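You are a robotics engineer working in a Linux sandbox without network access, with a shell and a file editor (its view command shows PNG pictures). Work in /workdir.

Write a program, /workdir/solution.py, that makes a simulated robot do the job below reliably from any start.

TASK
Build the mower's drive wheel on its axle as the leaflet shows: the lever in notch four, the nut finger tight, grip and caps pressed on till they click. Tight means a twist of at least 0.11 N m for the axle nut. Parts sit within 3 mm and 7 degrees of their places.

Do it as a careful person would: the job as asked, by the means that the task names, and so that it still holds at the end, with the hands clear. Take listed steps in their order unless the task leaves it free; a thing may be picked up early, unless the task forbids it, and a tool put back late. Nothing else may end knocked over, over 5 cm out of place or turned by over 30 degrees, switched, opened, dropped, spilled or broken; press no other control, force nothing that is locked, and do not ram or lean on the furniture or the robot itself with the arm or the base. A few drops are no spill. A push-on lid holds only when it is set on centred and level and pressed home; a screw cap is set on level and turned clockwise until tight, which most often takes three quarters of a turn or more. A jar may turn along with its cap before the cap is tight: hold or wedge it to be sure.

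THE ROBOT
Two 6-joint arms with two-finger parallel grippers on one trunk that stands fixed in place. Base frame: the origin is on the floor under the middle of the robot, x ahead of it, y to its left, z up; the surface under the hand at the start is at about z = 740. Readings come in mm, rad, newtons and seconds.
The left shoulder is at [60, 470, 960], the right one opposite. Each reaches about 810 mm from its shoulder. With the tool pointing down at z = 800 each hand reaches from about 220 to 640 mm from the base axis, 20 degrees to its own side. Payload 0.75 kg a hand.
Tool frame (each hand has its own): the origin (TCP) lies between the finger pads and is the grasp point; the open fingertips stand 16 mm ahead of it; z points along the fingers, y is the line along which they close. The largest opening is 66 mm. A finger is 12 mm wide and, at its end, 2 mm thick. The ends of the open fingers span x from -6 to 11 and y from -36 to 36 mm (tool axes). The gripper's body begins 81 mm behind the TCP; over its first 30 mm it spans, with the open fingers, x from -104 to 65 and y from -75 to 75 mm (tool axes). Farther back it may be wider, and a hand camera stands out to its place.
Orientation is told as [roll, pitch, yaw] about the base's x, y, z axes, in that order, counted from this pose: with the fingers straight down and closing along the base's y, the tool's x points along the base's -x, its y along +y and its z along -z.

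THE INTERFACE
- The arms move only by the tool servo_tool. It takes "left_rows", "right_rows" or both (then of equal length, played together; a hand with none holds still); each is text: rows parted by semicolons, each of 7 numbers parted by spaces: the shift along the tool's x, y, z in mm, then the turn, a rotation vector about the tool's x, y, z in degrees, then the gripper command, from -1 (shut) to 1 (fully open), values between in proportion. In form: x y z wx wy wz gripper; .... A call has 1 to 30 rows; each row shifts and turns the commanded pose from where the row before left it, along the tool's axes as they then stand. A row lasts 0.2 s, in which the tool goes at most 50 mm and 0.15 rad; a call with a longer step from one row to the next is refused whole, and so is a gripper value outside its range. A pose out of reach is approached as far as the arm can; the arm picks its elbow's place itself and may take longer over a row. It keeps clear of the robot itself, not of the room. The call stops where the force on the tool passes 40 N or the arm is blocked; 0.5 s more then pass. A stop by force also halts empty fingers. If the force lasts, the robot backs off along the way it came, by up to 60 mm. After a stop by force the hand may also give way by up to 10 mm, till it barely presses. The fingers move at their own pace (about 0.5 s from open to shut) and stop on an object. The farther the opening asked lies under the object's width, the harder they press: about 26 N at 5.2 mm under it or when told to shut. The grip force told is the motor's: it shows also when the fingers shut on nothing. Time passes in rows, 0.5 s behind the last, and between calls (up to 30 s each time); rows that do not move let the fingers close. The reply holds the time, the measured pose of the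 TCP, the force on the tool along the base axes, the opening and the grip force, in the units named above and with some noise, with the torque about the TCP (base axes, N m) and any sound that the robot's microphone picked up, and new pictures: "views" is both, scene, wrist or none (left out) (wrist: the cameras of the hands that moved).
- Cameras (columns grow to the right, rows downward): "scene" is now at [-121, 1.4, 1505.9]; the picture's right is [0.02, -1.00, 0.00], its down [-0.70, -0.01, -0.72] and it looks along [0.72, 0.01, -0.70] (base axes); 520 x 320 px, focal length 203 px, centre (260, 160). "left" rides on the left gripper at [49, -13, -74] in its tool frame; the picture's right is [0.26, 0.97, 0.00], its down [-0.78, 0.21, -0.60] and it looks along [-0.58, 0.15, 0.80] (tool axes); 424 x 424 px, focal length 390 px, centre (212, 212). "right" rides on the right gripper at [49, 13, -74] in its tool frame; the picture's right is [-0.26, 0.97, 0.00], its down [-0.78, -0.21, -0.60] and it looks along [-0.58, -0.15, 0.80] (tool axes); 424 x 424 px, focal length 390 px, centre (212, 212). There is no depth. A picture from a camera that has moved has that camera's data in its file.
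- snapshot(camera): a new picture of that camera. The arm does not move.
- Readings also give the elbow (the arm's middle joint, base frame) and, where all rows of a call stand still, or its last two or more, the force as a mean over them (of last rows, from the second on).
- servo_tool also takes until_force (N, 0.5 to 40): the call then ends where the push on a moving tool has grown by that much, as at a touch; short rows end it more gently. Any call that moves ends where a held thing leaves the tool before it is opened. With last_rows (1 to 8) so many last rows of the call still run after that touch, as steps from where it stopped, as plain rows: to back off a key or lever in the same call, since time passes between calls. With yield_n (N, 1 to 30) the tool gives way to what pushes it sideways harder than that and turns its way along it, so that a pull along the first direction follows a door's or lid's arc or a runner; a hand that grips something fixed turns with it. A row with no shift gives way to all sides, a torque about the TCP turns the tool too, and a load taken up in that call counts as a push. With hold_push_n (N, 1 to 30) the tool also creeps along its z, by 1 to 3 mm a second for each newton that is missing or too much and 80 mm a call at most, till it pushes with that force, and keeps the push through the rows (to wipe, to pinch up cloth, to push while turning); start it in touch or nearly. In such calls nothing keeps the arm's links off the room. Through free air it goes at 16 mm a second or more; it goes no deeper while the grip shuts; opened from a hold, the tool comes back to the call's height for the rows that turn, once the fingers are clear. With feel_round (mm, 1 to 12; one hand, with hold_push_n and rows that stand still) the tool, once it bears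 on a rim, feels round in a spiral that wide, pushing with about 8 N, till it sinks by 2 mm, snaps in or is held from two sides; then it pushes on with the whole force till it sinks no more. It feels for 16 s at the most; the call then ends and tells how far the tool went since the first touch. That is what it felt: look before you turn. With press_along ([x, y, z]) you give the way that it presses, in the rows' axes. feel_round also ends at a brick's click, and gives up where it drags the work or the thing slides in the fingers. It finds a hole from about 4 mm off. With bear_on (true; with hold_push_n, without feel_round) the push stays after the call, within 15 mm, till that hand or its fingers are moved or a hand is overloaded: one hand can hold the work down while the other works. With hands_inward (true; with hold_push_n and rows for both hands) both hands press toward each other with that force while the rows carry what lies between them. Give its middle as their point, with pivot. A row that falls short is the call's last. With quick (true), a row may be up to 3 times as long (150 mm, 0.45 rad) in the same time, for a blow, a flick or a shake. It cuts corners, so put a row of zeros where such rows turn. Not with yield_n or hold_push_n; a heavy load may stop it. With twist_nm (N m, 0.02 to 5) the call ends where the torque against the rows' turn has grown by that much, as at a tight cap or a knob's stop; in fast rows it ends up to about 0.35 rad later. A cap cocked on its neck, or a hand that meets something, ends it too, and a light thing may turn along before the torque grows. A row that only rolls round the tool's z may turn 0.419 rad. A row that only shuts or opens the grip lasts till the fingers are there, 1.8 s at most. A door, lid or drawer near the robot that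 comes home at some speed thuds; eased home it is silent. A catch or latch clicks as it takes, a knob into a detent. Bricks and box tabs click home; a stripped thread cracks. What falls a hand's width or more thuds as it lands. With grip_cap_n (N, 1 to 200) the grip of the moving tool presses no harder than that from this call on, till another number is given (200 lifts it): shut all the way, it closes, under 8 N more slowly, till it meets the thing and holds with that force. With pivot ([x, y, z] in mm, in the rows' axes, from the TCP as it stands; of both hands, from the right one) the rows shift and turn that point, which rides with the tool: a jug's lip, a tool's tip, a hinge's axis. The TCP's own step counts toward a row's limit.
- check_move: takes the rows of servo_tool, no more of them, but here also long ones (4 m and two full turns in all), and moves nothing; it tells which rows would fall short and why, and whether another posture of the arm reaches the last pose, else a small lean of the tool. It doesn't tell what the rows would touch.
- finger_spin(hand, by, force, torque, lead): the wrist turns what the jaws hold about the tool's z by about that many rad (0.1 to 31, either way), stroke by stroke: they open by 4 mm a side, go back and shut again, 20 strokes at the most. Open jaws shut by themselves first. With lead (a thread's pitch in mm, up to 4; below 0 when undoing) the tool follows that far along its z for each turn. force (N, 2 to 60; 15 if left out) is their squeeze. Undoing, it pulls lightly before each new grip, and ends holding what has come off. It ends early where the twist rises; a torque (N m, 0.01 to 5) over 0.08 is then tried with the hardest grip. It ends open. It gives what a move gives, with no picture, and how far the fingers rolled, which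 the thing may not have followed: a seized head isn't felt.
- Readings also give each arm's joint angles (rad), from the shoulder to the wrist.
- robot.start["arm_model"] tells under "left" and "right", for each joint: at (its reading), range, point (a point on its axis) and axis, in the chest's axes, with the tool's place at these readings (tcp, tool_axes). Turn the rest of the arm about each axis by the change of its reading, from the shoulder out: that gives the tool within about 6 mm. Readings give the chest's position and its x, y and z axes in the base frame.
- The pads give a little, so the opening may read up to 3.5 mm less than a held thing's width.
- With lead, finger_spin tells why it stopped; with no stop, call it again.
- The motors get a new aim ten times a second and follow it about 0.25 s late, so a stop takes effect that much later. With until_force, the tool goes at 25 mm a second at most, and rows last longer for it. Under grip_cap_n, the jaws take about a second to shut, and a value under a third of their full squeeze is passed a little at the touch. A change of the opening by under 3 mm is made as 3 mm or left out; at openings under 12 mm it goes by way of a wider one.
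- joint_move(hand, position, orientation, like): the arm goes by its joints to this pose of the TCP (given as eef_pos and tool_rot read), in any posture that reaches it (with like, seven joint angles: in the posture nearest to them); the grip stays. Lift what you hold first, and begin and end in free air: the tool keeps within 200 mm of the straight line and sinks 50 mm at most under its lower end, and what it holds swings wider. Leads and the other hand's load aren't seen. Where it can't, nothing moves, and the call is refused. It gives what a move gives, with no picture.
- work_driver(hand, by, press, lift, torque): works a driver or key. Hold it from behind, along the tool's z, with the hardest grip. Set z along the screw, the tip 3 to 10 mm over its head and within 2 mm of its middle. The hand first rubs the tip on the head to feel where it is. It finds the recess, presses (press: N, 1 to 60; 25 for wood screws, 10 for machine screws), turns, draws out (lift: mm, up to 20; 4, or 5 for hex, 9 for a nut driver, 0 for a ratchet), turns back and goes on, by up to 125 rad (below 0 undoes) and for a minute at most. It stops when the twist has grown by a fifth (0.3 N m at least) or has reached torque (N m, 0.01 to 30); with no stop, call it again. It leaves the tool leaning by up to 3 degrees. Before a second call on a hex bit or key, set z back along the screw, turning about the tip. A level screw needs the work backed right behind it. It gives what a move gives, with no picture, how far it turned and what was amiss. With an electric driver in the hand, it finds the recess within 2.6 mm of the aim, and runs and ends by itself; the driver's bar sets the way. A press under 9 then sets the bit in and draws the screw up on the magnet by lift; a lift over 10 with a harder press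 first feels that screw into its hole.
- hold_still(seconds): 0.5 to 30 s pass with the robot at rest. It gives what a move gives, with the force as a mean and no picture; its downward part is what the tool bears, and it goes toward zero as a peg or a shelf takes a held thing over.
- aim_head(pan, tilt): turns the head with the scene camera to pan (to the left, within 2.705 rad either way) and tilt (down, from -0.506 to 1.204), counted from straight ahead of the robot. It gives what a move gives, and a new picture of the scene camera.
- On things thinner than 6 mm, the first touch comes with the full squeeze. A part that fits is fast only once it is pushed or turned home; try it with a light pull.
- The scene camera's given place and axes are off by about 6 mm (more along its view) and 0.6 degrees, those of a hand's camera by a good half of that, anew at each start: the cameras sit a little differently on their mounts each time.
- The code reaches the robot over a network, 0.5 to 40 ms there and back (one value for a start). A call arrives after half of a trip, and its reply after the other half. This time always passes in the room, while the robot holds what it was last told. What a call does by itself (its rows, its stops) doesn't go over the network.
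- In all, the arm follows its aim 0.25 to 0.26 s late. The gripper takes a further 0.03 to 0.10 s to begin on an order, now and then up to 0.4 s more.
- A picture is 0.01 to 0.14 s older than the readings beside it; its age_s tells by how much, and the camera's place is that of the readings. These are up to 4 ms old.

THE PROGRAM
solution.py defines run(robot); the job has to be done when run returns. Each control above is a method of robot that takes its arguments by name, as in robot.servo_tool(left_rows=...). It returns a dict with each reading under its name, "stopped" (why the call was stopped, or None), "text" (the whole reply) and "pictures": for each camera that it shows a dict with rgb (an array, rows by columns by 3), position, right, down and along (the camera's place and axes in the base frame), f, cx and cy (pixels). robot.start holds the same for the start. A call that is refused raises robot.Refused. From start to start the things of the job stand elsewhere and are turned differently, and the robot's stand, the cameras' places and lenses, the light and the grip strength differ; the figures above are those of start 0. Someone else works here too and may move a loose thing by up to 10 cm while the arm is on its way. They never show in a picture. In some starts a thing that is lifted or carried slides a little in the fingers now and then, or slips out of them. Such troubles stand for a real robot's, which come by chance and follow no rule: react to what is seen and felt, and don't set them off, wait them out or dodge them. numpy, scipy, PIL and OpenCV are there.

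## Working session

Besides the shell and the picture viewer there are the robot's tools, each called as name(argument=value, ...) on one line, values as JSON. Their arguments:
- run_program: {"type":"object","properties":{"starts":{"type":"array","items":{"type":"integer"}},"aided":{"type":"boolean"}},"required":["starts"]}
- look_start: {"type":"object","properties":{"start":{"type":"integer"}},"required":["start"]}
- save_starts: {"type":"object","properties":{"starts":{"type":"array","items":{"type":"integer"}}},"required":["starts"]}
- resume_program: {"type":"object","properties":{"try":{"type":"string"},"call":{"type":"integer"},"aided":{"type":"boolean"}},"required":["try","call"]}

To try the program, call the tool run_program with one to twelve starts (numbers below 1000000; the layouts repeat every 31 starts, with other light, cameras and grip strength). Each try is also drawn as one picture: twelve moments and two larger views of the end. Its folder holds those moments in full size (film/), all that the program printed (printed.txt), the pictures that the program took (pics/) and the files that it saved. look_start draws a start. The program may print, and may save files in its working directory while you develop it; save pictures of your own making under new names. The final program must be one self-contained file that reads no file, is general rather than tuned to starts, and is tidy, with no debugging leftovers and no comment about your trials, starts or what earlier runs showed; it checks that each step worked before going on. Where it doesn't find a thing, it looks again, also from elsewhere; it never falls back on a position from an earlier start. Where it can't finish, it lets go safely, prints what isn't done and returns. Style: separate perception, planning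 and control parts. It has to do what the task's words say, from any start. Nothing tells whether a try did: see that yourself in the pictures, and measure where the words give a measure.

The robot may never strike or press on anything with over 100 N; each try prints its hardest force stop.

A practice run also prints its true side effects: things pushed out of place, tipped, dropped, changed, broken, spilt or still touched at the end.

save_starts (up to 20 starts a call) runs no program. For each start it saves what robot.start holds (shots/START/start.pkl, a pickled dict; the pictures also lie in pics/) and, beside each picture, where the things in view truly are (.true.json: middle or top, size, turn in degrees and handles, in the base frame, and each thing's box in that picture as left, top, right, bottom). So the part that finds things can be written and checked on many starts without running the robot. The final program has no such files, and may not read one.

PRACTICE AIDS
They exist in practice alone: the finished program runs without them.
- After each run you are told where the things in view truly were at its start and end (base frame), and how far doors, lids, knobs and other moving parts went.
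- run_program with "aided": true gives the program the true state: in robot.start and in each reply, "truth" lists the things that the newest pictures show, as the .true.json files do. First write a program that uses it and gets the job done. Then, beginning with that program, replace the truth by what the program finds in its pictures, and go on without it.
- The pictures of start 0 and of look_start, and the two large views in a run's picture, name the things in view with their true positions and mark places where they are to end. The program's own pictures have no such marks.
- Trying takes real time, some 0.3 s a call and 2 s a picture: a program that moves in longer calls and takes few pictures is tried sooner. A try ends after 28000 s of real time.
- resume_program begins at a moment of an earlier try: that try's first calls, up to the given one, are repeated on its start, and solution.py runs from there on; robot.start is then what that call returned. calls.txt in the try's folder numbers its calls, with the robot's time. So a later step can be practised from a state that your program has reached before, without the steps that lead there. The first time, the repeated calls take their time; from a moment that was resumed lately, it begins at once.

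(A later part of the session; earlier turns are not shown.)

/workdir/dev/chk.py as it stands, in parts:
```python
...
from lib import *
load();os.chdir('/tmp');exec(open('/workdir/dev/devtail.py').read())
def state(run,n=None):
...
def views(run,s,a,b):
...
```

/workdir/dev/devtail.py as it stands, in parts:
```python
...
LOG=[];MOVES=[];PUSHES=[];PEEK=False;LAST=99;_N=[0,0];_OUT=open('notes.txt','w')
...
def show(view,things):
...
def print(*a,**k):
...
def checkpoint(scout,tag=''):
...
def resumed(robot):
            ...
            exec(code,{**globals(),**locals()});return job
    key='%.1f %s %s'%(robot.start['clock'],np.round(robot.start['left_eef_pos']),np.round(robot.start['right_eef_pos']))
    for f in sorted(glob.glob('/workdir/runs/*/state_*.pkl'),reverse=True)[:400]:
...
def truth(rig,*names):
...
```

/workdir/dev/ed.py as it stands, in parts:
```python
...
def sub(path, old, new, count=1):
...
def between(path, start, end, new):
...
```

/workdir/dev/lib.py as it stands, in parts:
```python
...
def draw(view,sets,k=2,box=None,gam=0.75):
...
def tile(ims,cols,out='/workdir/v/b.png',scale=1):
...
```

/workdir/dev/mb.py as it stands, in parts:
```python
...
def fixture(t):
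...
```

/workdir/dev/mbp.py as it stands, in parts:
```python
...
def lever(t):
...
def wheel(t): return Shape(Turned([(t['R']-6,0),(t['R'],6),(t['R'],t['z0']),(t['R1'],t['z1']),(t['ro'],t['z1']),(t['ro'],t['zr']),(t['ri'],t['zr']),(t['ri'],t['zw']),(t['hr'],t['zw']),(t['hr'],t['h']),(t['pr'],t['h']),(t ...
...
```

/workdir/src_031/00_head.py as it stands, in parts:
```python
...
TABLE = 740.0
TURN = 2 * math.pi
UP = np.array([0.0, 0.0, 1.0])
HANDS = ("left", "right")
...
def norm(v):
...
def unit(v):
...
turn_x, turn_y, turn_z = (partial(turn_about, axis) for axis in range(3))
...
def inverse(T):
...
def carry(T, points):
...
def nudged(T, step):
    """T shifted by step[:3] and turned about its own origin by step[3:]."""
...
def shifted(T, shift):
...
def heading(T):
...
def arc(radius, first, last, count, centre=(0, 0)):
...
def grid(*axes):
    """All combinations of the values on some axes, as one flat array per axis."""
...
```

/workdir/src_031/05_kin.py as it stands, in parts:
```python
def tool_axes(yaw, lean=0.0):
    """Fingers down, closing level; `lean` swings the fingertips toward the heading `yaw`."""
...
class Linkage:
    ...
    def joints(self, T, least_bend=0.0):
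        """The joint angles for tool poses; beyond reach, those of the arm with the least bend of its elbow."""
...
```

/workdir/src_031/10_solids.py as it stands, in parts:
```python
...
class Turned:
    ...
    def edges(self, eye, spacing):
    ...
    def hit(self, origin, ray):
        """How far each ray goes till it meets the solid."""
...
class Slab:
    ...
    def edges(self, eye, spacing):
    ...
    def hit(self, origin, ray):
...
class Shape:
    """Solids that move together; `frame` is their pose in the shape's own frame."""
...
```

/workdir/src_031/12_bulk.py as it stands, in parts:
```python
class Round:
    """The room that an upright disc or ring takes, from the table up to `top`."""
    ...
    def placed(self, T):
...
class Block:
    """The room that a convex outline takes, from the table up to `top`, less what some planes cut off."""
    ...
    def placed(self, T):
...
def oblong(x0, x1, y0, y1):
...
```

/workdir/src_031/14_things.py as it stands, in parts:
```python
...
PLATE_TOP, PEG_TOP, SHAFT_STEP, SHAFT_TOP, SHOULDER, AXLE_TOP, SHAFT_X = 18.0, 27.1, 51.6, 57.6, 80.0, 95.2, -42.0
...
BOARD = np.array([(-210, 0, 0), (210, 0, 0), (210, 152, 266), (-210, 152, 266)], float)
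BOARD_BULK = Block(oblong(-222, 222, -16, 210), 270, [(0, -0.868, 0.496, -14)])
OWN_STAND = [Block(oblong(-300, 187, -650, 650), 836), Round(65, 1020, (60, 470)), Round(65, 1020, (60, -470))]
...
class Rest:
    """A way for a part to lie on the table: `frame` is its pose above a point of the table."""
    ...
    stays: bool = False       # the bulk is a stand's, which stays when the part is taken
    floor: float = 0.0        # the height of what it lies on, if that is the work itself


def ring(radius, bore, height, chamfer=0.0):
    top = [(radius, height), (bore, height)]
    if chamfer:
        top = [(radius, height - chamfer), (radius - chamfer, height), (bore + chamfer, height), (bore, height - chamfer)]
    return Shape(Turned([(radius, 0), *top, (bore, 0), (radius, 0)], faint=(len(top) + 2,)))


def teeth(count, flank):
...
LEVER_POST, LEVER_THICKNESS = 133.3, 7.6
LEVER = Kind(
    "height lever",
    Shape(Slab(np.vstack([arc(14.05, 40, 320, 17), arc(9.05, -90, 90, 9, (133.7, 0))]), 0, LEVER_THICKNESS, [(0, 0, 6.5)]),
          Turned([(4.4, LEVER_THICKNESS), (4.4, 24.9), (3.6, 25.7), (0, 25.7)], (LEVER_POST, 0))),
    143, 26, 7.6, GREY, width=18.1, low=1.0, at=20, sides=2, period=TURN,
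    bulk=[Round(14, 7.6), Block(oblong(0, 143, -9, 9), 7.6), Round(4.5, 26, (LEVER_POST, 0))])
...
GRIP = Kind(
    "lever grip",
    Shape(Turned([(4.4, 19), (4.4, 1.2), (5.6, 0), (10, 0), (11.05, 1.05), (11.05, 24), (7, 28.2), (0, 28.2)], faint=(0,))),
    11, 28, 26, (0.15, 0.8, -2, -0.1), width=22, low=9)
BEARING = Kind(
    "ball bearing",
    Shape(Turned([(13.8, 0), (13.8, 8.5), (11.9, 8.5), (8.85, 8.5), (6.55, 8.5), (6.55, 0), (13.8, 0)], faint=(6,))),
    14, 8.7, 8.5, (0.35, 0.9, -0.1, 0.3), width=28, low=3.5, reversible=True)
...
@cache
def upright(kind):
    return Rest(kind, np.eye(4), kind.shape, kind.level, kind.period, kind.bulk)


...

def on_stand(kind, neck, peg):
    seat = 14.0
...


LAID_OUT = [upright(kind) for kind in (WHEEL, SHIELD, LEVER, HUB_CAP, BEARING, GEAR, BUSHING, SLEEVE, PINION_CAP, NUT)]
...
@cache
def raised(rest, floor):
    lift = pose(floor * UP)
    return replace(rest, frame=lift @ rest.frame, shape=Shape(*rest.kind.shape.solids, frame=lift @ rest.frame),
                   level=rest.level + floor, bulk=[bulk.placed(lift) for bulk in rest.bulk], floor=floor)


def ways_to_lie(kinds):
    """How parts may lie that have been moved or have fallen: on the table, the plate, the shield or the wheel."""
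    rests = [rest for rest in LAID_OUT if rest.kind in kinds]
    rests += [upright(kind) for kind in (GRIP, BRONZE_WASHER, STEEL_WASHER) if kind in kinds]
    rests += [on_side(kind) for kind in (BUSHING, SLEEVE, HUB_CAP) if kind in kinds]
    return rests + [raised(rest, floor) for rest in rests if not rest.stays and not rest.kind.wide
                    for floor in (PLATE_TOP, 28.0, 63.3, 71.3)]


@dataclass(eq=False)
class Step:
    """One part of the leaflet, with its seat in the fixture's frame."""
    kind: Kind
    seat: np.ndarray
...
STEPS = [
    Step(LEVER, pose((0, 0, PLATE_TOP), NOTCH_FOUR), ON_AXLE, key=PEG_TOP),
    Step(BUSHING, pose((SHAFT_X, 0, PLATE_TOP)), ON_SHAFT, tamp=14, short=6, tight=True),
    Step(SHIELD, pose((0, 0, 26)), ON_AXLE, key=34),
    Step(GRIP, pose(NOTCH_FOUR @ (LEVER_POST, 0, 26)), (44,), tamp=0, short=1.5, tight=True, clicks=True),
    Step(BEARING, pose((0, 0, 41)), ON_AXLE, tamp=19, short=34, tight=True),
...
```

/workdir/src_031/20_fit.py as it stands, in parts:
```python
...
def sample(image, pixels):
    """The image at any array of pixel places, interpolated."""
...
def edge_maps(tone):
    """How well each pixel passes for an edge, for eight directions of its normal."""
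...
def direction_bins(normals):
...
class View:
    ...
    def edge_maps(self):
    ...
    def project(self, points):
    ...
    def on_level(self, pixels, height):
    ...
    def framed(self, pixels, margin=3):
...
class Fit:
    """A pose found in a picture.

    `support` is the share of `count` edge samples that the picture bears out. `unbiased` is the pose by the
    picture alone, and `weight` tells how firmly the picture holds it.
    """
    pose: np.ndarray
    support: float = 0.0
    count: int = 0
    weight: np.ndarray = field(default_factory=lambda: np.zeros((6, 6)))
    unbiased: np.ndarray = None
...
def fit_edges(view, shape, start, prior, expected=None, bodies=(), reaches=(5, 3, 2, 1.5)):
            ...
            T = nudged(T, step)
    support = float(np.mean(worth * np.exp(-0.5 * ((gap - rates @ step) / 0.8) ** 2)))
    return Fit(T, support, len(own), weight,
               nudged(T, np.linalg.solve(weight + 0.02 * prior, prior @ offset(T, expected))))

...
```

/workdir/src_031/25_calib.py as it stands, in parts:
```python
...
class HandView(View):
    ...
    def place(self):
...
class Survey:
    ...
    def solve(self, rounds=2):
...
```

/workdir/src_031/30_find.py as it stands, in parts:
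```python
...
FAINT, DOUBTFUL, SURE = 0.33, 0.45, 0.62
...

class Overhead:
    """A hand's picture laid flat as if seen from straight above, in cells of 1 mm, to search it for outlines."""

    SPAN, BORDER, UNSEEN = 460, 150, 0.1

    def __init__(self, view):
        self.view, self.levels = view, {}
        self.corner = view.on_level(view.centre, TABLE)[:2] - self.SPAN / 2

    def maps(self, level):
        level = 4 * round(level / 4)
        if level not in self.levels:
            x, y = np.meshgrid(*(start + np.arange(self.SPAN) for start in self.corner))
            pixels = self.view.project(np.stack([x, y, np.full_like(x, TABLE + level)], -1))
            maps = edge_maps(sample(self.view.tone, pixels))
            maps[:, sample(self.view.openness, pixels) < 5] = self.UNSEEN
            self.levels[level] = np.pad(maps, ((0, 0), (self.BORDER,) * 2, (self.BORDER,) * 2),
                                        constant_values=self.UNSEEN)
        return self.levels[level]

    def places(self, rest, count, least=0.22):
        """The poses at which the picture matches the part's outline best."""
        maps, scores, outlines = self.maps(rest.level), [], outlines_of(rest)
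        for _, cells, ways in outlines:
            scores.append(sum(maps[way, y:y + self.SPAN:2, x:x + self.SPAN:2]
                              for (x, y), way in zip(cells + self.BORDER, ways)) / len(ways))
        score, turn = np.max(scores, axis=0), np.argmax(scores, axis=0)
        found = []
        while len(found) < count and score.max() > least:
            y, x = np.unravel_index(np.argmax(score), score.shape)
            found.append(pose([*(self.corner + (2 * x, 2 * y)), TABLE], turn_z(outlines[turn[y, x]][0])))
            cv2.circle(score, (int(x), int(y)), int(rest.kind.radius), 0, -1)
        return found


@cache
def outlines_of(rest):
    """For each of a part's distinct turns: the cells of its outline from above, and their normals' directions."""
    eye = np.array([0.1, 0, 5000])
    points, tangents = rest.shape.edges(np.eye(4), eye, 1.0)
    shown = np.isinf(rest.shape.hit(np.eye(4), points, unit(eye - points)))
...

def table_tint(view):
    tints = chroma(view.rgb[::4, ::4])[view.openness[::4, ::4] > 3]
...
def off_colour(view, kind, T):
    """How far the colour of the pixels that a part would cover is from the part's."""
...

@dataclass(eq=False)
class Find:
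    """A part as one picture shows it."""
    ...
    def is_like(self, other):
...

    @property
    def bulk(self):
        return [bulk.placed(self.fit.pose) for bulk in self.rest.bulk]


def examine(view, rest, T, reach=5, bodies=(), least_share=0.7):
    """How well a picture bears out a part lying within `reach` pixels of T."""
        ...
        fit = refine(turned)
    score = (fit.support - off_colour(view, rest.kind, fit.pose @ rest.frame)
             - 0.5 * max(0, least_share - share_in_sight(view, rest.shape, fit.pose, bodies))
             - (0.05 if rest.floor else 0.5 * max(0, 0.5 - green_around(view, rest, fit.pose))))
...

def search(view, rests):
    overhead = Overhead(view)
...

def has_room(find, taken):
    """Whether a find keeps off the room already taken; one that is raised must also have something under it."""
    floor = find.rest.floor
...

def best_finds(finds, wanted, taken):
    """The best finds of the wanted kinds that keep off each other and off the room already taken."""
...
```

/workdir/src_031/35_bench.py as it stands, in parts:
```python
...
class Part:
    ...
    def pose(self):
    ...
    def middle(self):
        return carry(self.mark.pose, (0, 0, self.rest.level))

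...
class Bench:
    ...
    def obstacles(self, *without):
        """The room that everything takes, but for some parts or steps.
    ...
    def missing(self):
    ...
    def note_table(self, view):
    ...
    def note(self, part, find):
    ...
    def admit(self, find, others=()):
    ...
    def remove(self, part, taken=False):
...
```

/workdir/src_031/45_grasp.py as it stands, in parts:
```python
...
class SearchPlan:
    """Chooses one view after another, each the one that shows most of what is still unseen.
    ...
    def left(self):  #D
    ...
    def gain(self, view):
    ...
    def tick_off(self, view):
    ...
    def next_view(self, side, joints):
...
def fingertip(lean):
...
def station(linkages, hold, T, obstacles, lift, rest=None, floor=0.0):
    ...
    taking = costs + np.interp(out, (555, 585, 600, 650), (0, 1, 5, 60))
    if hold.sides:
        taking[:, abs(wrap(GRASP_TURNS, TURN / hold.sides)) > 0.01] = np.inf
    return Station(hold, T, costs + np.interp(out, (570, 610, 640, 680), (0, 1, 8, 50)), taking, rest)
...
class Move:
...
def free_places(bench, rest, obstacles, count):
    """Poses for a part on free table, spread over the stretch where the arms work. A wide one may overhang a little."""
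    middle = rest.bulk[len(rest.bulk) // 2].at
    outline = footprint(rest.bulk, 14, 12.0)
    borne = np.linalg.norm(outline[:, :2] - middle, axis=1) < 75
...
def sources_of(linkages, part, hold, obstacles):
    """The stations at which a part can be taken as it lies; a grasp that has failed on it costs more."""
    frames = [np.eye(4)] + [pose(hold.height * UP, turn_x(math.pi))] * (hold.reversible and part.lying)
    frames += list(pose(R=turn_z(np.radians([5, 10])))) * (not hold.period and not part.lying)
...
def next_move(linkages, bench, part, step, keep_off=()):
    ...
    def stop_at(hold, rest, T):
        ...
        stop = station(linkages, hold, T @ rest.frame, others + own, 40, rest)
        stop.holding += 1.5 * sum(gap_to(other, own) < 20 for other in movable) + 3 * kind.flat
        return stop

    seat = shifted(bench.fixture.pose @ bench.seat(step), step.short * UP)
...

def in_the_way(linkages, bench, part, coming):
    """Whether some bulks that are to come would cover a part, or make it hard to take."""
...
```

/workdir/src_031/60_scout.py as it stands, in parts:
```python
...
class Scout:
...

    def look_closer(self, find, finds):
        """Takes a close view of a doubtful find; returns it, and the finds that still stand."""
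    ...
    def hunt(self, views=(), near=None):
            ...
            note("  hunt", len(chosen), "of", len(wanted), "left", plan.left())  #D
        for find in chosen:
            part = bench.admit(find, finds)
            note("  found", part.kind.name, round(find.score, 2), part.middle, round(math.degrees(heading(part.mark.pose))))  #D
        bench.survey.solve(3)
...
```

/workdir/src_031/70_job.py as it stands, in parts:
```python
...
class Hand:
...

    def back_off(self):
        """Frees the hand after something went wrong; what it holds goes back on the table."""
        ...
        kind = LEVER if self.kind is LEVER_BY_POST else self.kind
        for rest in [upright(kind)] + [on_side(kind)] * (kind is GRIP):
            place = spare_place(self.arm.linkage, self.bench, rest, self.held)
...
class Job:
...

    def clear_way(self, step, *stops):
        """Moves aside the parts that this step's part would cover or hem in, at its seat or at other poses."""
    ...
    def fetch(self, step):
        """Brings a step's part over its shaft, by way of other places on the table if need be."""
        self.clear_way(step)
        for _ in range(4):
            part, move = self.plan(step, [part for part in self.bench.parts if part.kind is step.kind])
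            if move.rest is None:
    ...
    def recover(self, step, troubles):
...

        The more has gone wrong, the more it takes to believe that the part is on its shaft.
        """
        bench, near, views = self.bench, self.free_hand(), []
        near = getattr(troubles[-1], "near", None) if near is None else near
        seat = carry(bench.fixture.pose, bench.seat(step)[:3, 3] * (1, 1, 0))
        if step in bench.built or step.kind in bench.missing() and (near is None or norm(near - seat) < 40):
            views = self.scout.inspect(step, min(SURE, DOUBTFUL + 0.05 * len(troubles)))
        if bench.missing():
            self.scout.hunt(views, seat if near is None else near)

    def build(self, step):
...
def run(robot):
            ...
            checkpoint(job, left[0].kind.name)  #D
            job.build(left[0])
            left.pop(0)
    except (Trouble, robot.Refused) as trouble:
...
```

```bash
cd /workdir && cat > /tmp/a.py <<'E'
import sys;sys.path.insert(0,'/workdir/dev')
exec(open('/workdir/dev/chk.py').read())
ims=[]
for run,n,a,b,P in (('031_start43',60,74,169,(614,-268,752)),('031_start45',522,536,648,(554,125,754))):
    s=state(run,n);k=0
    for c,side,v in views(run,s,a,b):
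        uv=v.project(np.array(P,float))
        if v.framed(uv,40) and sample(v.openness,uv[None])[0]>10 and norm(v.eye-P)<430:
            print(run,c,side,uv,norm(v.eye-P))
            if k<4:
                h=100 if n==60 else 50
                ims.append(draw(v,[],k=400/(2*h),box=(uv[0]-h,uv[1]-h,uv[0]+h,uv[1]+h)));k+=1
tile(ims,4)
E
python3 /tmp/a.py 2>&1 | head -c 3000
```

```text
031_start43 79 right [196.  298.9] 351.36236943819625
031_start43 122 right [142.8 260.5] 388.95628441397406
031_start43 124 right [246.3 261.4] 328.23434065802525
031_start45 541 left [157.9 305.3] 355.2489554447591
031_start45 544 left [233.1 239.9] 322.9757613740526
031_start45 575 left [102.3 185.7] 342.8961432097217
031_start45 593 right [271.7 252. ] 380.2406069628776
031_start45 597 left [112.4 285.7] 345.9785657355053
031_start45 601 left [266.1 296.7] 358.56964921769037
```

View /workdir/v/b.png

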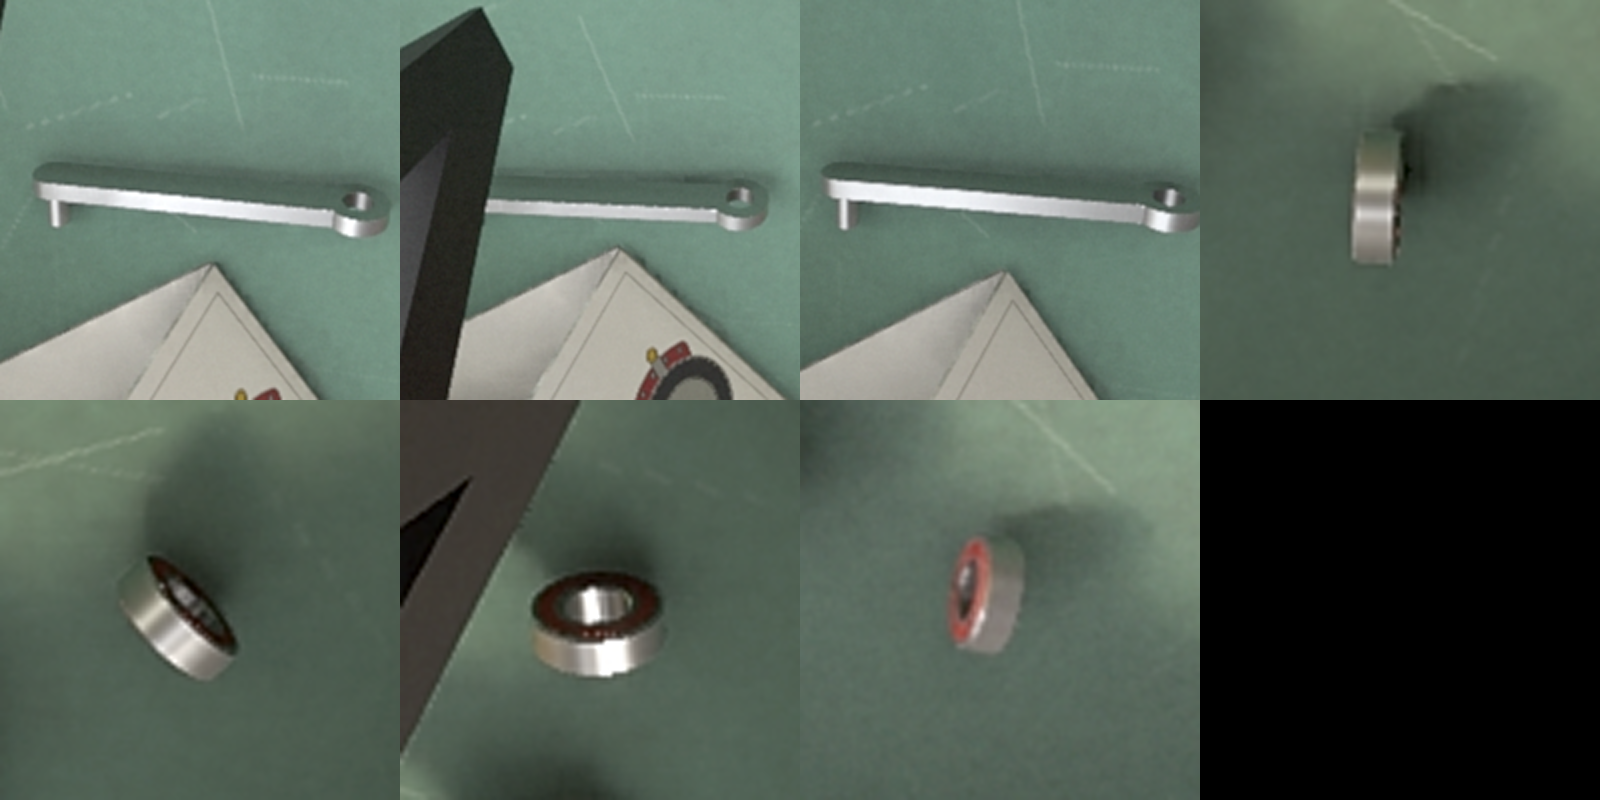

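```bash
cd /workdir && cat > /tmp/e.py <<'E'
exec(open('/workdir/dev/ed.py').read())
T='src/14_things.py'
sub(T,'''    floor: float = 0.0        # the height of what it lies on, if that is the work itself
''','''    floor: float = 0.0        # the height of what it lies on, if that is the work itself

    @property
    def lying(self):
        return bool(self.frame[2, 2] < 0.5)

    @property
    def inverted(self):
        return bool(self.frame[2, 2] < -0.5)
''')
between(T,'@cache\ndef upright(kind):','def on_stand(','''def resting(kind, frame, level, period, bulk, floor=0.0):
    return Rest(kind, frame, Shape(*kind.shape.solids, frame=frame), level, period, bulk, floor=floor)


@cache
def upright(kind):
    return resting(kind, np.eye(4), kind.level, kind.period, kind.bulk)


@cache
def upside_down(kind):
    return resting(kind, pose(kind.height * UP, turn_x(math.pi)), kind.height, kind.period, kind.bulk)


@cache
def on_side(kind):
    """A round part on its side; one with teeth or corners stands on two of them."""
    axis = kind.radius * math.cos(kind.period / 2)
    frame = pose((-kind.height / 2, 0, axis), turn_y(math.pi / 2) @ turn_z(kind.period / 2))
    bulk = [Block(oblong(-kind.height / 2, kind.height / 2, -kind.radius, kind.radius), 2 * axis)]
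    return resting(kind, frame, axis + 2, TURN, bulk)


@cache
def lever_on_edge(side):
    frame = pose((0, side * LEVER_THICKNESS / 2, 14), turn_y(0.037) @ turn_x(side * math.pi / 2))
    bulk = [Round(5, 28), Block(oblong(-14, 143, -4, 4), 24), Round(9, 14, (LEVER_POST, -13 * side))]
    return resting(LEVER, frame, 20, TURN, bulk)


''')
between(T,'@cache\ndef raised(','@dataclass(eq=False)\nclass Step:','''@cache
def raised(rest, floor):
    lift = pose(floor * UP)
    return resting(rest.kind, lift @ rest.frame, rest.level + floor, rest.period,
                   [bulk.placed(lift) for bulk in rest.bulk], floor)


def ways_to_lie(kinds):
    """How parts may lie that have been moved or have fallen: on the table, the plate, the shield or the wheel."""
    kinds = list(dict.fromkeys(kinds))
    small = [kind for kind in kinds if not kind.wide]
    rests = [upright(kind) for kind in kinds] + [on_side(kind) for kind in small]
    rests += [upside_down(kind) for kind in small if not kind.reversible]
    rests += [raised(rest, floor) for rest in rests if not rest.kind.wide for floor in (PLATE_TOP, 28.0, 63.3, 71.3)]
    rests += [lever_on_edge(side) for side in (-1, 1) if LEVER in kinds]
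    return rests + [rest for rest in LAID_OUT if rest.stays and rest.kind in kinds]


''')
F='src/30_find.py'
between(F,'class Overhead:','def table_tint(','''class Overhead:
    """A hand's picture laid flat as if seen from straight above, in cells of 1 mm, to search it for outlines."""

    SPAN, BORDER, UNSEEN = 460, 150, 25

    def __init__(self, view, taken):
        self.view, self.taken, self.levels, self.rooms = view, taken, {}, {}
        corner = view.on_level(view.centre, TABLE)[:2] - self.SPAN / 2
        x, y = np.meshgrid(*(start + np.arange(self.SPAN) for start in corner))
        self.cells = np.stack([x, y, np.full_like(x, TABLE)], -1)

    def maps(self, level):
        """The edge maps of the plane at this height, from 0 to 255."""
        if level not in self.levels:
            pixels = self.view.project(self.cells + level * UP)
            maps = (255 * edge_maps(sample(self.view.tone, pixels))).astype(np.uint8)
            maps[:, sample(self.view.openness, pixels) < 5] = self.UNSEEN
            self.levels[level] = np.pad(maps, ((0, 0), (self.BORDER,) * 2, (self.BORDER,) * 2),
                                        constant_values=self.UNSEEN)
        return self.levels[level]

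    def room(self, floor):
        if floor not in self.rooms:
            self.rooms[floor] = has_room(self.cells[2::4, 2::4], floor, self.taken).repeat(2, 0).repeat(2, 1)
        return self.rooms[floor]

    def match(self, cells, levels, ways):
        total = np.zeros((self.SPAN // 2,) * 2, np.uint16)
        for (x, y), level, way in zip(cells + self.BORDER, levels, ways):
            total += self.maps(level)[way, y:y + self.SPAN:2, x:x + self.SPAN:2]
        return total / np.float32(255 * len(ways))

    def places(self, rest, count, least=0.22):
        """The poses at which the picture matches the part's outline best."""
        room, found = self.room(rest.floor), []
        if not room.any():
            return found
        turns, outlines = outlines_of(rest)
        scores = [self.match(*outline) for outline in outlines]
        score, best = np.max(scores, axis=0) * room, np.argmax(scores, axis=0)
        while len(found) < count and score.max() > least:
            y, x = np.unravel_index(np.argmax(score), score.shape)
            found.append(pose(self.cells[2 * y, 2 * x], turn_z(turns[best[y, x]])))
            cv2.circle(score, (int(x), int(y)), int(rest.kind.radius), 0, -1)
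        return found


@cache
def outlines_of(rest):
    """A part's distinct turns, and its outline from above in each: cells, their heights, their normals' directions."""
    eye, on_its_side = np.array([0.1, 0, 5000]), abs(rest.frame[2, 2]) < 0.5
    points, tangents = rest.shape.edges(np.eye(4), eye, 1.0)
    shown = np.isinf(rest.shape.hit(np.eye(4), points, unit(eye - points))) & (abs(tangents[:, 2]) < 0.8)
    shown &= points[:, 2] > rest.floor + 7 if on_its_side else abs(points[:, 2] - rest.level) < 4.5
    thin = np.flatnonzero(shown)[::1 + shown.sum() // 90]
    points, normals = points[thin], np.cross(tangents[thin], UP)
    levels = 4 * np.round((points[:, 2] if on_its_side else np.full(len(thin), rest.level)) / 4)
    arc_step = 9.0 if rest.kind.wide else 3.0
    count = max(1, math.ceil(rest.period * np.linalg.norm(points[:, :2], axis=1).max() / arc_step))
    turns = np.arange(count) * rest.period / count
    return turns, [(np.round(points @ R.T)[:, :2].astype(int), levels, direction_bins(normals @ R.T))
                   for R in turn_z(turns)]


''')
between(F,'def search(view, rests):','def best_finds(','''def has_room(places, floor, taken):
    """Which places of the table keep off the room already taken; on a higher floor, something must be under them."""
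    def gaps(height):
        return reduce(np.minimum, (bulk.gaps(places + height * UP) for bulk in taken))
    return (gaps(floor - 1) < 0) & (gaps(floor + 9) > 4) if floor else gaps(0) > 4


def search(view, rests, taken):
    overhead = Overhead(view, taken)
    finds = [examine(view, rest, T) for rest in rests for T in overhead.places(rest, 2 if rest.kind.wide else 5)]
    return [find for find in finds if find.score > DOUBTFUL]


''')
sub(F,'has_room(find, taken):\n            chosen','has_room(find.fit.pose[:3, 3], find.rest.floor, taken):\n            chosen')
sub('src/60_scout.py','search(view, rests)','search(view, rests, taken)')
B='src/35_bench.py'
sub(B,'''    @property
    def lying(self):
        return bool(self.rest.frame[2, 2] < 0.5)

''','')
sub('src/45_grasp.py','part.lying','part.rest.lying',3)
E
python3 /tmp/e.py && grep -n "\.lying" src/*.py && cat > dev/odd.py <<'E'
import sys;sys.path.insert(0,'/workdir/dev')
exec(open('/workdir/dev/chk.py').read())
def name(r): return ('stand' if r.stays else 'inv' if r.inverted else 'side' if r.lying else 'up')+('%+d'%r.floor if r.floor else '')
def test(run,n,a,b,kind,P,most=99):
    s=state(run,n);bench=s.bench;ims=[];k=0
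    part=min([p for p in bench.parts if p.kind is kind],key=lambda p:norm(p.middle-P));bench.remove(part)
    for c,side,v in views(run,s,a,b):
        uv=v.project(np.array(P,float));t=time.time()
        fs=sorted(search(v,ways_to_lie([kind]),bench.obstacles()),key=lambda f:-f.score)
        print(c,side,'vis' if v.framed(uv,20) and sample(v.openness,uv[None])[0]>10 else '   ',round(norm(v.eye-P)),'%.1fs'%(time.time()-t),[(name(f.rest),round(f.score,2),round(f.fit.support,2),f.fit.pose[:2,3].round().tolist(),round(57.3*heading(f.fit.pose))) for f in fs[:4]])
        k+=1
        if k>=most: break
if __name__=='__main__':
    test('031_start43',60,74,130,LEVER,(614,-268,752))
    test('031_start45',522,536,602,BEARING,(554,125,754))
E
timeout 550 python3 dev/odd.py 2>&1 | head -c 9000
```

```text
src/45_grasp.py:170:    frames = [np.eye(4)] + [pose(hold.height * UP, turn_x(math.pi))] * (hold.reversible and part.rest.lying)
src/45_grasp.py:171:    frames += list(pose(R=turn_z(np.radians([5, 10])))) * (not hold.period and not part.rest.lying)
src/45_grasp.py:208:                 for rest in [upright(kind)] + [on_side(kind)] * part.rest.lying
79 right vis 351 1.6s [('side', 0.65, 0.65, [557.0, -231.0], -36), ('side', 0.57, 0.57, [558.0, -231.0], -37)]
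81 right     381 1.3s []
84 right     344 1.2s [('side', 0.53, 0.64, [557.0, -230.0], -36)]
85 right     455 1.1s []
88 right     359 1.3s []
89 right     546 1.2s []
91 right     421 1.4s []
95 left     590 1.3s []
97 left     662 1.2s []
102 right     485 1.3s []
104 right     412 1.4s []
108 left     827 1.3s []
109 left     668 1.1s []
111 left     729 1.4s []
113 left     796 1.7s []
115 left     692 1.3s []
120 right     586 1.4s []
122 right vis 389 1.2s [('up', 0.5, 0.5, [560.0, -227.0], -39)]
124 right vis 328 1.3s [('side', 0.64, 0.64, [557.0, -231.0], -37), ('side', 0.57, 0.57, [558.0, -231.0], -37)]
125 right     409 1.2s []
128 right     380 1.1s [('side', 0.56, 0.68, [555.0, -230.0], -36)]
129 right     474 1.5s []
541 left vis 355 1.3s []
544 left vis 323 1.3s [('side', 0.59, 0.71, [555.0, 120.0], 110), ('side', 0.53, 0.65, [672.0, 108.0], -98), ('side+28', 0.46, 0.6, [691.0, 108.0], 92)]
545 left     313 1.2s []
547 left     398 0.9s []
549 left     386 0.5s []
553 right     399 1.3s [('side+71', 0.46, 0.51, [376.0, -130.0], 41)]
556 right     495 1.2s []
557 right     510 0.8s []
562 left     462 0.6s [('side', 0.74, 0.79, [232.0, 361.0], -1), ('side', 0.64, 0.8, [230.0, 265.0], -1), ('side', 0.54, 0.78, [230.0, 223.0], 0)]
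563 left     380 0.3s []
565 left     473 1.2s [('side+18', 0.62, 0.67, [395.0, -154.0], -136)]
569 right     675 1.0s []
572 right     692 0.5s []
575 left vis 343 1.2s [('side', 0.53, 0.58, [555.0, 120.0], 112), ('side+18', 0.52, 0.57, [671.0, -108.0], -145), ('side+28', 0.51, 0.56, [687.0, 76.0], 27), ('side+18', 0.46, 0.57, [672.0, -64.0], 8)]
579 right     685 1.3s [('side+18', 0.5, 0.58, [490.0, -180.0], -58)]
581 right     733 0.3s []
584 right     472 1.1s [('side+71', 0.55, 0.68, [679.0, -303.0], -101)]
588 left     530 0.5s []
591 right     848 0.4s []
593 right vis 380 1.2s [('side', 0.54, 0.54, [554.0, 119.0], -63)]
597 left vis 346 0.9s [('side', 0.63, 0.74, [673.0, 108.0], 80)]
599 left     349 1.0s [('side', 0.51, 0.51, [585.0, 55.0], -160), ('side+18', 0.47, 0.52, [679.0, 65.0], 36)]
601 left vis 359 1.1s [('side', 0.54, 0.67, [555.0, 118.0], -75), ('side+71', 0.52, 0.64, [466.0, 21.0], -114)]
```

```bash
cd /workdir && cat > /tmp/e.py <<'E'
exec(open('/workdir/dev/ed.py').read())
F='src/30_find.py'
between(F,'def has_room(','def search(','''def has_room(places, floor, taken):
    """Which places of the table keep off the room already taken; on a higher floor, something must bear them."""
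    def gaps(bulks, height):
        return reduce(np.minimum, (bulk.gaps(places + height * UP) for bulk in bulks), np.full(places.shape[:-1], np.inf))

    if not floor:
        return gaps(taken, 0) > 4
    return (gaps([bulk for bulk in taken if abs(bulk.top - TABLE - floor) < 3], 0) < 0) & (gaps(taken, floor + 9) > 4)


''')
sub(F,'''    score = (fit.support - off_colour(view, rest.kind, fit.pose @ rest.frame)
''','''    score = (min(fit.support, fit.weakest + 0.2) - off_colour(view, rest.kind, fit.pose @ rest.frame)
''')
P='src/20_fit.py'
sub(P,'''    `support` is the share of `count` edge samples that the picture bears out. `unbiased` is the pose by the
    picture alone, and `weight` tells how firmly the picture holds it.
''','''    `support` is the share of `count` edge samples that the picture bears out, and `weakest` that share for the
    direction in which it is least. `unbiased` is the pose by the picture alone, and `weight` tells how firmly
    the picture holds it.
''')
sub(P,'''    count: int = 0
''','''    weakest: float = 0.0
    count: int = 0
''')
between(P,'    support = float(np.mean(worth','               nudged(T, np.linalg.solve(weight + 0.02','''    borne_out = worth * np.exp(-0.5 * ((gap - rates @ step) / 0.8) ** 2)
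    facing = (normals @ arc(1, 0, 157.5, 8).T) ** 4 + 1e-6
    return Fit(T, float(borne_out.mean()), float((borne_out @ facing / facing.sum(0)).min()), len(own), weight,
''')
E
python3 /tmp/e.py && sed -i 's/round(f.fit.support,2),/round(f.fit.support,2),round(f.fit.weakest,2),/' dev/odd.py && timeout 550 python3 dev/odd.py 2>&1 | grep -v "\[\]$" | head -c 9000; cat dev/t3.py | head -30; cat dev/t5.py | head -30
```

```text
79 right vis 351 1.2s [('side', 0.63, 0.65, 0.43, [557.0, -231.0], -36), ('side', 0.48, 0.57, 0.28, [558.0, -231.0], -37)]
84 right     344 1.2s [('side', 0.53, 0.64, 0.47, [557.0, -230.0], -36)]
122 right vis 389 1.1s [('up', 0.5, 0.5, 0.42, [560.0, -227.0], -39)]
124 right vis 328 1.2s [('side', 0.62, 0.64, 0.42, [557.0, -231.0], -37), ('side', 0.46, 0.57, 0.26, [558.0, -231.0], -37)]
128 right     380 1.3s [('side', 0.56, 0.68, 0.53, [555.0, -230.0], -36)]
544 left vis 323 0.8s [('side', 0.59, 0.71, 0.54, [555.0, 120.0], 110)]
553 right     399 1.5s [('side+71', 0.46, 0.51, 0.4, [376.0, -130.0], 41)]
556 right     495 1.3s [('side+71', 0.47, 0.61, 0.41, [357.0, -54.0], -24)]
575 left vis 343 0.7s [('side', 0.53, 0.58, 0.48, [555.0, 120.0], 112)]
579 right     685 1.3s [('side+18', 0.5, 0.58, 0.38, [490.0, -180.0], -58)]
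593 right vis 380 1.3s [('side', 0.54, 0.54, 0.49, [554.0, 119.0], -63)]
601 left vis 359 0.9s [('side', 0.54, 0.67, 0.52, [555.0, 118.0], -75), ('side+71', 0.52, 0.64, 0.51, [466.0, 21.0], -114)]
exec(open('/workdir/dev/chk.py').read())
for d in sorted(glob.glob('/workdir/runs/%s_start*'%sys.argv[1])):
    run=d.split('/')[-1];sc=state(run);b=sc.bench
    L=pickle.load(open(d+'/log.pkl','rb'));tr={}
    for _,_,r in L:
        for t in r.get('truth',[]): tr[(t['name'],tuple(np.round(np.array(t['centre'])/8)))]=t
    out=[]
    for p in b.parts:
        c=carry(p.pose,(64.5 if p.kind is LEVER else 0,0,p.kind.height/2))
        e=min([(norm(np.array(t['centre'])[:2]-c[:2])) for (n,_),t in tr.items() if n==p.kind.name] or [-1])
        if e>12 or e<0: out.append((p.kind.name,round(e),c))
    sco=sorted([(l.split()[-6] if 0 else float([w for w in l.replace('[',' ').split() if w.startswith('0.')][0]),' '.join(l.split()[2:4])) for l in open(d+'/notes.txt') if ' found' in l])[:2]
    print(run,len(b.parts),b.fixture.pose[:2,3],out,sco,[l for l in open(d+'/notes.txt') if 'PRINT' in l or 'REFUSED' in l])
exec(open('/workdir/dev/chk.py').read())
sc=state('017_start17');b=sc.bench;lk=[a.linkage for a in sc.rig.arms.values()]
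p=[p for p in b.parts if p.kind is HUB_CAP][0];p.failed_grasps=[]
def src(): 
    s=station(lk,HUB_CAP,p.pose,b.obstacles(),40);return np.isfinite(s.costs).sum((1,2)),s.costs.min((1,2)),np.degrees(GRASP_LEANS[np.isfinite(s.costs[1]).any(0)])
print(p.pose[:3,3],src())
for st in STEPS[:10]: b.built[st]=b.seat(st)
print(src())
sc=state('017_start8');b=sc.bench;lk=[a.linkage for a in sc.rig.arms.values()]
p=[p for p in b.parts if p.kind is LEVER][0];p.failed_grasps=[]
o=b.obstacles(p);rest=upright(LEVER);src=sources_of(lk,p,LEVER_BY_POST,b.obstacles())[0]
seat=b.fixture.pose@b.seat(STEPS[0]);g=station(lk,LEVER,seat,b.obstacles(p)+[k.placed(seat) for k in LEVER.bulk],STEPS[0].depth+16)
for T in free_places(b,rest,o,10)[::4]:
    own=[k.placed(T) for k in rest.bulk];a=station(lk,LEVER,T,o+own,40);c=station(lk,LEVER_BY_POST,T,o+own,40)
    print(T[:3,3],round(np.degrees(heading(T))),a.costs.min(),c.costs.min(),link(src,c)[0],link(a,g)[0])
```

```bash
cd /workdir && cat > /tmp/e.py <<'E'
exec(open('/workdir/dev/ed.py').read())
T='src/14_things.py'
sub(T,'''    @property
    def inverted(self):
        return bool(self.frame[2, 2] < -0.5)
''','''    @property
    def inverted(self):
        return bool(self.frame[2, 2] < -0.5)

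    @property
    def middle(self):
        return np.r_[self.bulk[len(self.bulk) // 2].at, self.level]
''')
F='src/30_find.py'
between(F,'def search(view, rests, taken):',None,'''class Search:
    """What the pictures show of some wanted kinds of part, outside the room already taken."""

    def __init__(self, wanted, rests, taken):
        self.wanted, self.rests, self.taken = wanted, rests, taken
        self.finds, self.checks = [], []

    def scan(self, view):
        overhead = Overhead(view, self.taken)
        finds = [examine(view, rest, T) for rest in self.rests for T in overhead.places(rest, 2 if rest.kind.wide else 5)]
        self.finds += [find for find in finds if find.score > DOUBTFUL]

    def check(self, find, view):
        """Puts a find to the test of a close view."""
        closer = examine(view, find.rest, find.fit.pose, 14, least_share=0.3)
        note("  closer", find.rest.kind.name, find.rest.frame[2, 2:].round(), find.fit.pose[:2, 3], round(find.score, 2), round(closer.score, 2))  #D
        show(view, [(find.rest.shape, closer.fit.pose)])  #D
        self.checks.append((find, closer.score))
        self.finds += [closer] * (closer.score > FAINT + 0.05)

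    def verdicts(self, find):
        return [score for checked, score in self.checks if find.is_like(checked)]

    def standing(self, find):
        return np.mean([find.score, *self.verdicts(find)])

    def best(self):
        """The best finds that keep off each other, at most one for each part that is wanted."""
        chosen, wanted, taken = [], list(self.wanted), list(self.taken)
        for find in sorted(self.finds, key=lambda find: -self.standing(find) - 0.15 * find.rest.kind.wide):
            if (find.rest.kind in wanted and self.standing(find) > DOUBTFUL - 0.03
                    and has_room(find.fit.pose[:3, 3], find.rest.floor, taken)):
                chosen.append(find)
                wanted.remove(find.rest.kind)
                taken += find.bulk
        return chosen
''')
S='src/60_scout.py'
between(S,'    def look_closer(','        for find in chosen:\n            part = bench.admit','''    def look_closer(self, search, find):
        eyes = [other.view.eye for other in search.finds if find.is_like(other)]
        view = self.look_at(carry(find.fit.pose, find.rest.middle), 0.6 if search.verdicts(find) else 0.3, eyes)
        search.check(find, view)
        return view

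    def hunt(self, views=(), near=None):
        """Searches the table for the parts that are not located.

        For parts that have been lost, it begins at `near`. These may lie in any way, so each gets two close views.
        """
        bench, wanted, lost = self.bench, self.bench.missing(), near is not None
        rests = ways_to_lie(wanted) if lost else [rest for rest in LAID_OUT if rest.kind in wanted]
        search = Search(wanted, rests, bench.obstacles())
        worth = 1 / (1 + (np.linalg.norm(bench.cells - near, axis=1) / 70) ** 4) if lost else np.ones(len(bench.cells))
        plan = SearchPlan([arm.gauge for arm in self.rig.arms.values()], bench.cells, worth, self.obstacles())
        views, chosen = list(views), []
        for _ in range(70):
            doubtful = [find for find in chosen if (lost or search.standing(find) < SURE) and len(search.verdicts(find)) < 2]
            if len(chosen) == len(wanted) and not doubtful:
                break
            if views:
                view = views.pop()
                view.place()
                if not lost and plan.gain(view) < 0.02 * worth.sum():
                    continue
            elif doubtful and (len(chosen) == len(wanted) or plan.round):
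                view = self.look_closer(search, doubtful[0])
            else:
                choice = plan.next_view(self.busy, self.rig.arms[self.busy or "left"].joints)
                if choice is None:
                    break
                view = self.look_from(*choice)
            plan.tick_off(view)
            bench.note_table(view)
            search.scan(view)
            chosen = search.best()
            note("  hunt", len(chosen), "of", len(wanted), "left", plan.left())  #D
        if lost: note("  rivals", sorted({(round(search.standing(f), 2), round(f.score, 2), int(round(f.rest.frame[2, 2])), f.rest.floor, *f.fit.pose[:2, 3].round().tolist()) for f in search.finds}, reverse=True)[:12])  #D
''')
sub(S,'bench.admit(find, finds)','bench.admit(find, search.finds)')
sub(S,'note("  found", part.kind.name, round(find.score, 2),','note("  found", part.kind.name, round(find.score, 2), part.rest.frame[2, 2:].round(),')
B='src/35_bench.py'
sub(B,'carry(self.mark.pose, (0, 0, self.rest.level))','carry(self.mark.pose, self.rest.middle)')
G='src/45_grasp.py'
sub(G,'    if hold.sides:\n','    if hold.sides and abs(T[2, 2]) > 0.5:\n')
sub(G,'    middle = rest.bulk[len(rest.bulk) // 2].at\n','    middle = rest.middle[:2]\n')
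sub(G,'''        stop.holding += 1.5 * sum(gap_to(other, own) < 20 for other in movable) + 3 * kind.flat
''','''        stop.holding += 1.5 * sum(gap_to(other, own) < 20 for other in movable)
        stop.holding += 3 * kind.flat + 3 * (rest.lying and kind.height < kind.radius)
''')
sub(G,'''def in_the_way(''','''def toppling_move(linkages, bench, lever):
    """The arm's side, and the tool's poses before and after its shut fingers push the lever off its edge."""
    turn, lean, along, start = grid(GRASP_TURNS, np.radians(np.arange(-45, 46, 7.5)), (25, 45, 65, 85, 105), (16, 22))
    tools = []
    for across in (start, -16 + 0 * start):
        places = carry(lever.pose, np.c_[along, 0 * along, across]) * (1, 1, 0) + (TABLE + 13) * UP
        tools.append(pose(places, tool_axes(turn, lean)) @ pose(-fingertip(lean)[0]))
    for lenient in (False, True):
        costs = np.array([pose_costs(linkage, tools[0], 0, bench.obstacles(), 40, lenient) + abs(along - 65) / 40
                          + pose_costs(linkage, tools[1], 0, bench.obstacles(lever), 40, lenient) for linkage in linkages])
        arm, best = np.unravel_index(np.argmin(costs), costs.shape)
        if np.isfinite(costs[arm, best]):
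            return HANDS[arm], tools[0][best], tools[1][best]
    return None


def in_the_way(''')
J='src/70_job.py'
sub(J,'[on_side(kind)] * (kind is GRIP):','[on_side(kind)] * (not kind.wide):')
sub(J,'''    def back_off(self):''','''    def push_over(self, start, end):
        self.arm.opening = 0
        self.scout.travel(self.arm, self.arm.linkage.joints(shifted(start, 40 * UP)))
        self.lower(start, 18)
        self.must(self.arm.slide(end, 3, free=False))
        self.rise(40)

    def back_off(self):''')
sub(J,'''    def clear_way(self, step, *stops):''','''    def topple(self, lever):
        choice = toppling_move(self.linkages, self.bench, lever)
        if choice is None:
            raise Trouble("there is no way to push the lever off its edge")
        self.hand = Hand(self.scout, choice[0], LEVER)
        self.hand.push_over(*choice[1:])
        self.bench.remove(lever)
        self.scout.hunt(near=lever.middle)

    def clear_way(self, step, *stops):''')
sub(J,'''        self.clear_way(step)
        for _ in range(4):
''','''        for lever in [part for part in self.bench.parts if part.kind is LEVER and part.rest.lying]:
            self.topple(lever)
        self.clear_way(step)
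        for _ in range(4):
''')
sub(J,'''        The more has gone wrong, the more it takes to believe that the part is on its shaft.
        """
        bench, near, views = self.bench, self.free_hand(), []
        near = getattr(troubles[-1], "near", None) if near is None else near
''','''        The more has gone wrong, the more it takes to believe that the part is on its shaft.
        After every other trouble, a part on the table is looked for anew: it may not lie as it seemed to.
        """
        bench, near, views = self.bench, self.free_hand(), []
        near = getattr(troubles[-1], "near", None) if near is None else near
        if near is None and step not in bench.built and len(troubles) % 2 == 0:
            for part in [part for part in bench.parts if part.kind is step.kind]:
                bench.remove(part)
                near = part.middle
''')
sub(J,'''            job.build(left[0])
''','''            meddle(job, left[0])  #D
            job.build(left[0])
''')
open('dev/devtail.py','a').write('''
ODD={}
def put(job,part,rest):
    b=job.bench;kind=part.kind;lk=job.linkages;others=b.obstacles(part)+(part.bulk if part.rest.stays else []);ways=[]
    srcs=sources_of(lk,part,kind,b.obstacles());rng=np.random.default_rng(_N[0])
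    for T in free_places(b,rest,others,9 if rest.period==TURN else 24):
        stop=station(lk,kind,T@rest.frame,others+[k.placed(T) for k in rest.bulk],40,rest)
        for s in srcs: c,how=link(s,stop);ways.append((c+rng.random()*2,how,s,stop))
    cost,(arm,turn,lean),s,t=min(ways,key=lambda w:w[0])
    if not np.isfinite(cost): raise Trouble('meddle: no way')
    job.shift(part,Move(cost,HANDS[arm],kind,inverse(part.pose)@s.pose,grasp(kind,GRASP_TURNS[turn],GRASP_LEANS[lean]),t.pose,rest))
def meddle(job,step):
    key=round(job.bench.fixture.pose[0,3]+job.bench.fixture.pose[1,3])
    how=ODD(job,step) if callable(ODD) else None
    if not how: return
    b=job.bench;kind=step.kind;last=lambda:[p for p in b.parts if p.kind is kind][-1]
    note('MEDDLE',kind.name,how)
    try:
        if not last().rest.lying: put(job,last(),on_side(kind))
        if how=='inv': put(job,last(),upside_down(kind))
        p=last();b.remove(p);near=p.middle
    except Lost as e: note('meddle lost',e);near=e.near
    except Trouble as e: note('meddle trouble',e);near=job.free_hand()
    truth(job.rig,kind.name);job.hand=None;checkpoint(job,'odd '+kind.name)
    if b.missing(): job.scout.hunt(near=near)
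    note('MEDDLED')
''')
E
python3 /tmp/e.py && cat > dev/opt.py <<'E'
PEEK=True
E
./mk.sh devtail opt && python3 dev/names.py | head; cat > /tmp/a.py <<'E'
import sys;sys.path.insert(0,'/workdir/dev')
exec(open('/workdir/dev/chk.py').read())
s=state('031_start43',60);b=s.bench;lk=[a.linkage for a in s.rig.arms.values()]
b.remove([p for p in b.parts if p.kind is LEVER][0])
se=Search([LEVER],ways_to_lie([LEVER]),b.obstacles())
for c,side,v in views('031_start43',s,74,85): se.scan(v)
f=se.best()[0];p=b.admit(f,se.finds);print(p.pose,p.middle)
t=time.time();m=toppling_move(lk,b,p);print(time.time()-t,m)
E
python3 /tmp/a.py 2>&1 | tail -20
```

```text
unused globals ['_ty']
unused methods ['inverted']
[[   0.8   -0.     0.6  555.2]
 [  -0.6    0.     0.8 -234.1]
 [  -0.    -1.     0.   754. ]
 [   0.     0.     0.     1. ]] [ 609.3 -269.3  760. ]
0.6918847560882568 ('right', array([[   0.8,   -0.5,    0.2,  615.7],
       [  -0.5,   -0.9,   -0.1, -252.2],
       [   0.3,    0. ,   -1. ,  768.4],
       [   0. ,    0. ,    0. ,    1. ]]), array([[   0.8,   -0.5,    0.2,  593.1],
       [  -0.5,   -0.9,   -0.1, -282.7],
       [   0.3,    0. ,   -1. ,  768.4],
       [   0. ,    0. ,    0. ,    1. ]]))
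```

```bash
cd /workdir && sed -i 's/BOARD_BULK = Block(oblong(-222, 222, -16, 210), 270, \[(0, -0.868, 0.496, -14)\])/BOARD_BULK = Block(oblong(-222, 222, -21, 205), 270, [(0, -0.868, 0.496, -18)])/' src/14_things.py && grep -n "^BOARD_BULK" src/14_things.py && python3 - <<'E'
import pickle
known=[pickle.load(open('/workdir/runs/031_start%d/log.pkl'%n,'rb'))[0][2]['left_eef_pos'] for n in (43,45,72)]
import json,glob
print(known)
open('/workdir/dev/opt.py','w').write('''PEEK=True
_K=%r
def ODD(job,step):
    p=np.array(LOG[0][2]['left_eef_pos'])
    if any(norm(p-k)<1 for k in _K): return None
    A={4:'side',6:'side',7:'side',8:'inv',11:'side',13:'inv'};B={1:'side',3:'inv',5:'side',8:'side',10:'side',12:'side',13:'side'}
    return (A if int(p[0])%%2 else B).get(STEPS.index(step))
'''%[list(map(float,k)) for k in known])
E
./mk.sh devtail opt; python3 dev/names.py; timeout 500 python3 dev/t4.py '031_start72' 2>&1 | tail -20 | cut -c1-600
```

```text
24:BOARD_BULK = Block(oblong(-222, 222, -21, 205), 270, [(0, -0.868, 0.496, -18)])
[[441.0, 382.9, 1017.2], [333.0, 121.2, 1044.4], [351.8, 34.6, 990.5]]
unused globals ['_ty']
unused methods ['inverted']
start72 r0 r15/r2 r7 r52(4)/r0 r7/r0 r15 l42(4) r15 r15/r2 l0(8){506}[ball bearing 5]>r22{580}<542> r7/r0 l44(4) l42(4)/r0:185 r22/r0 21s
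```

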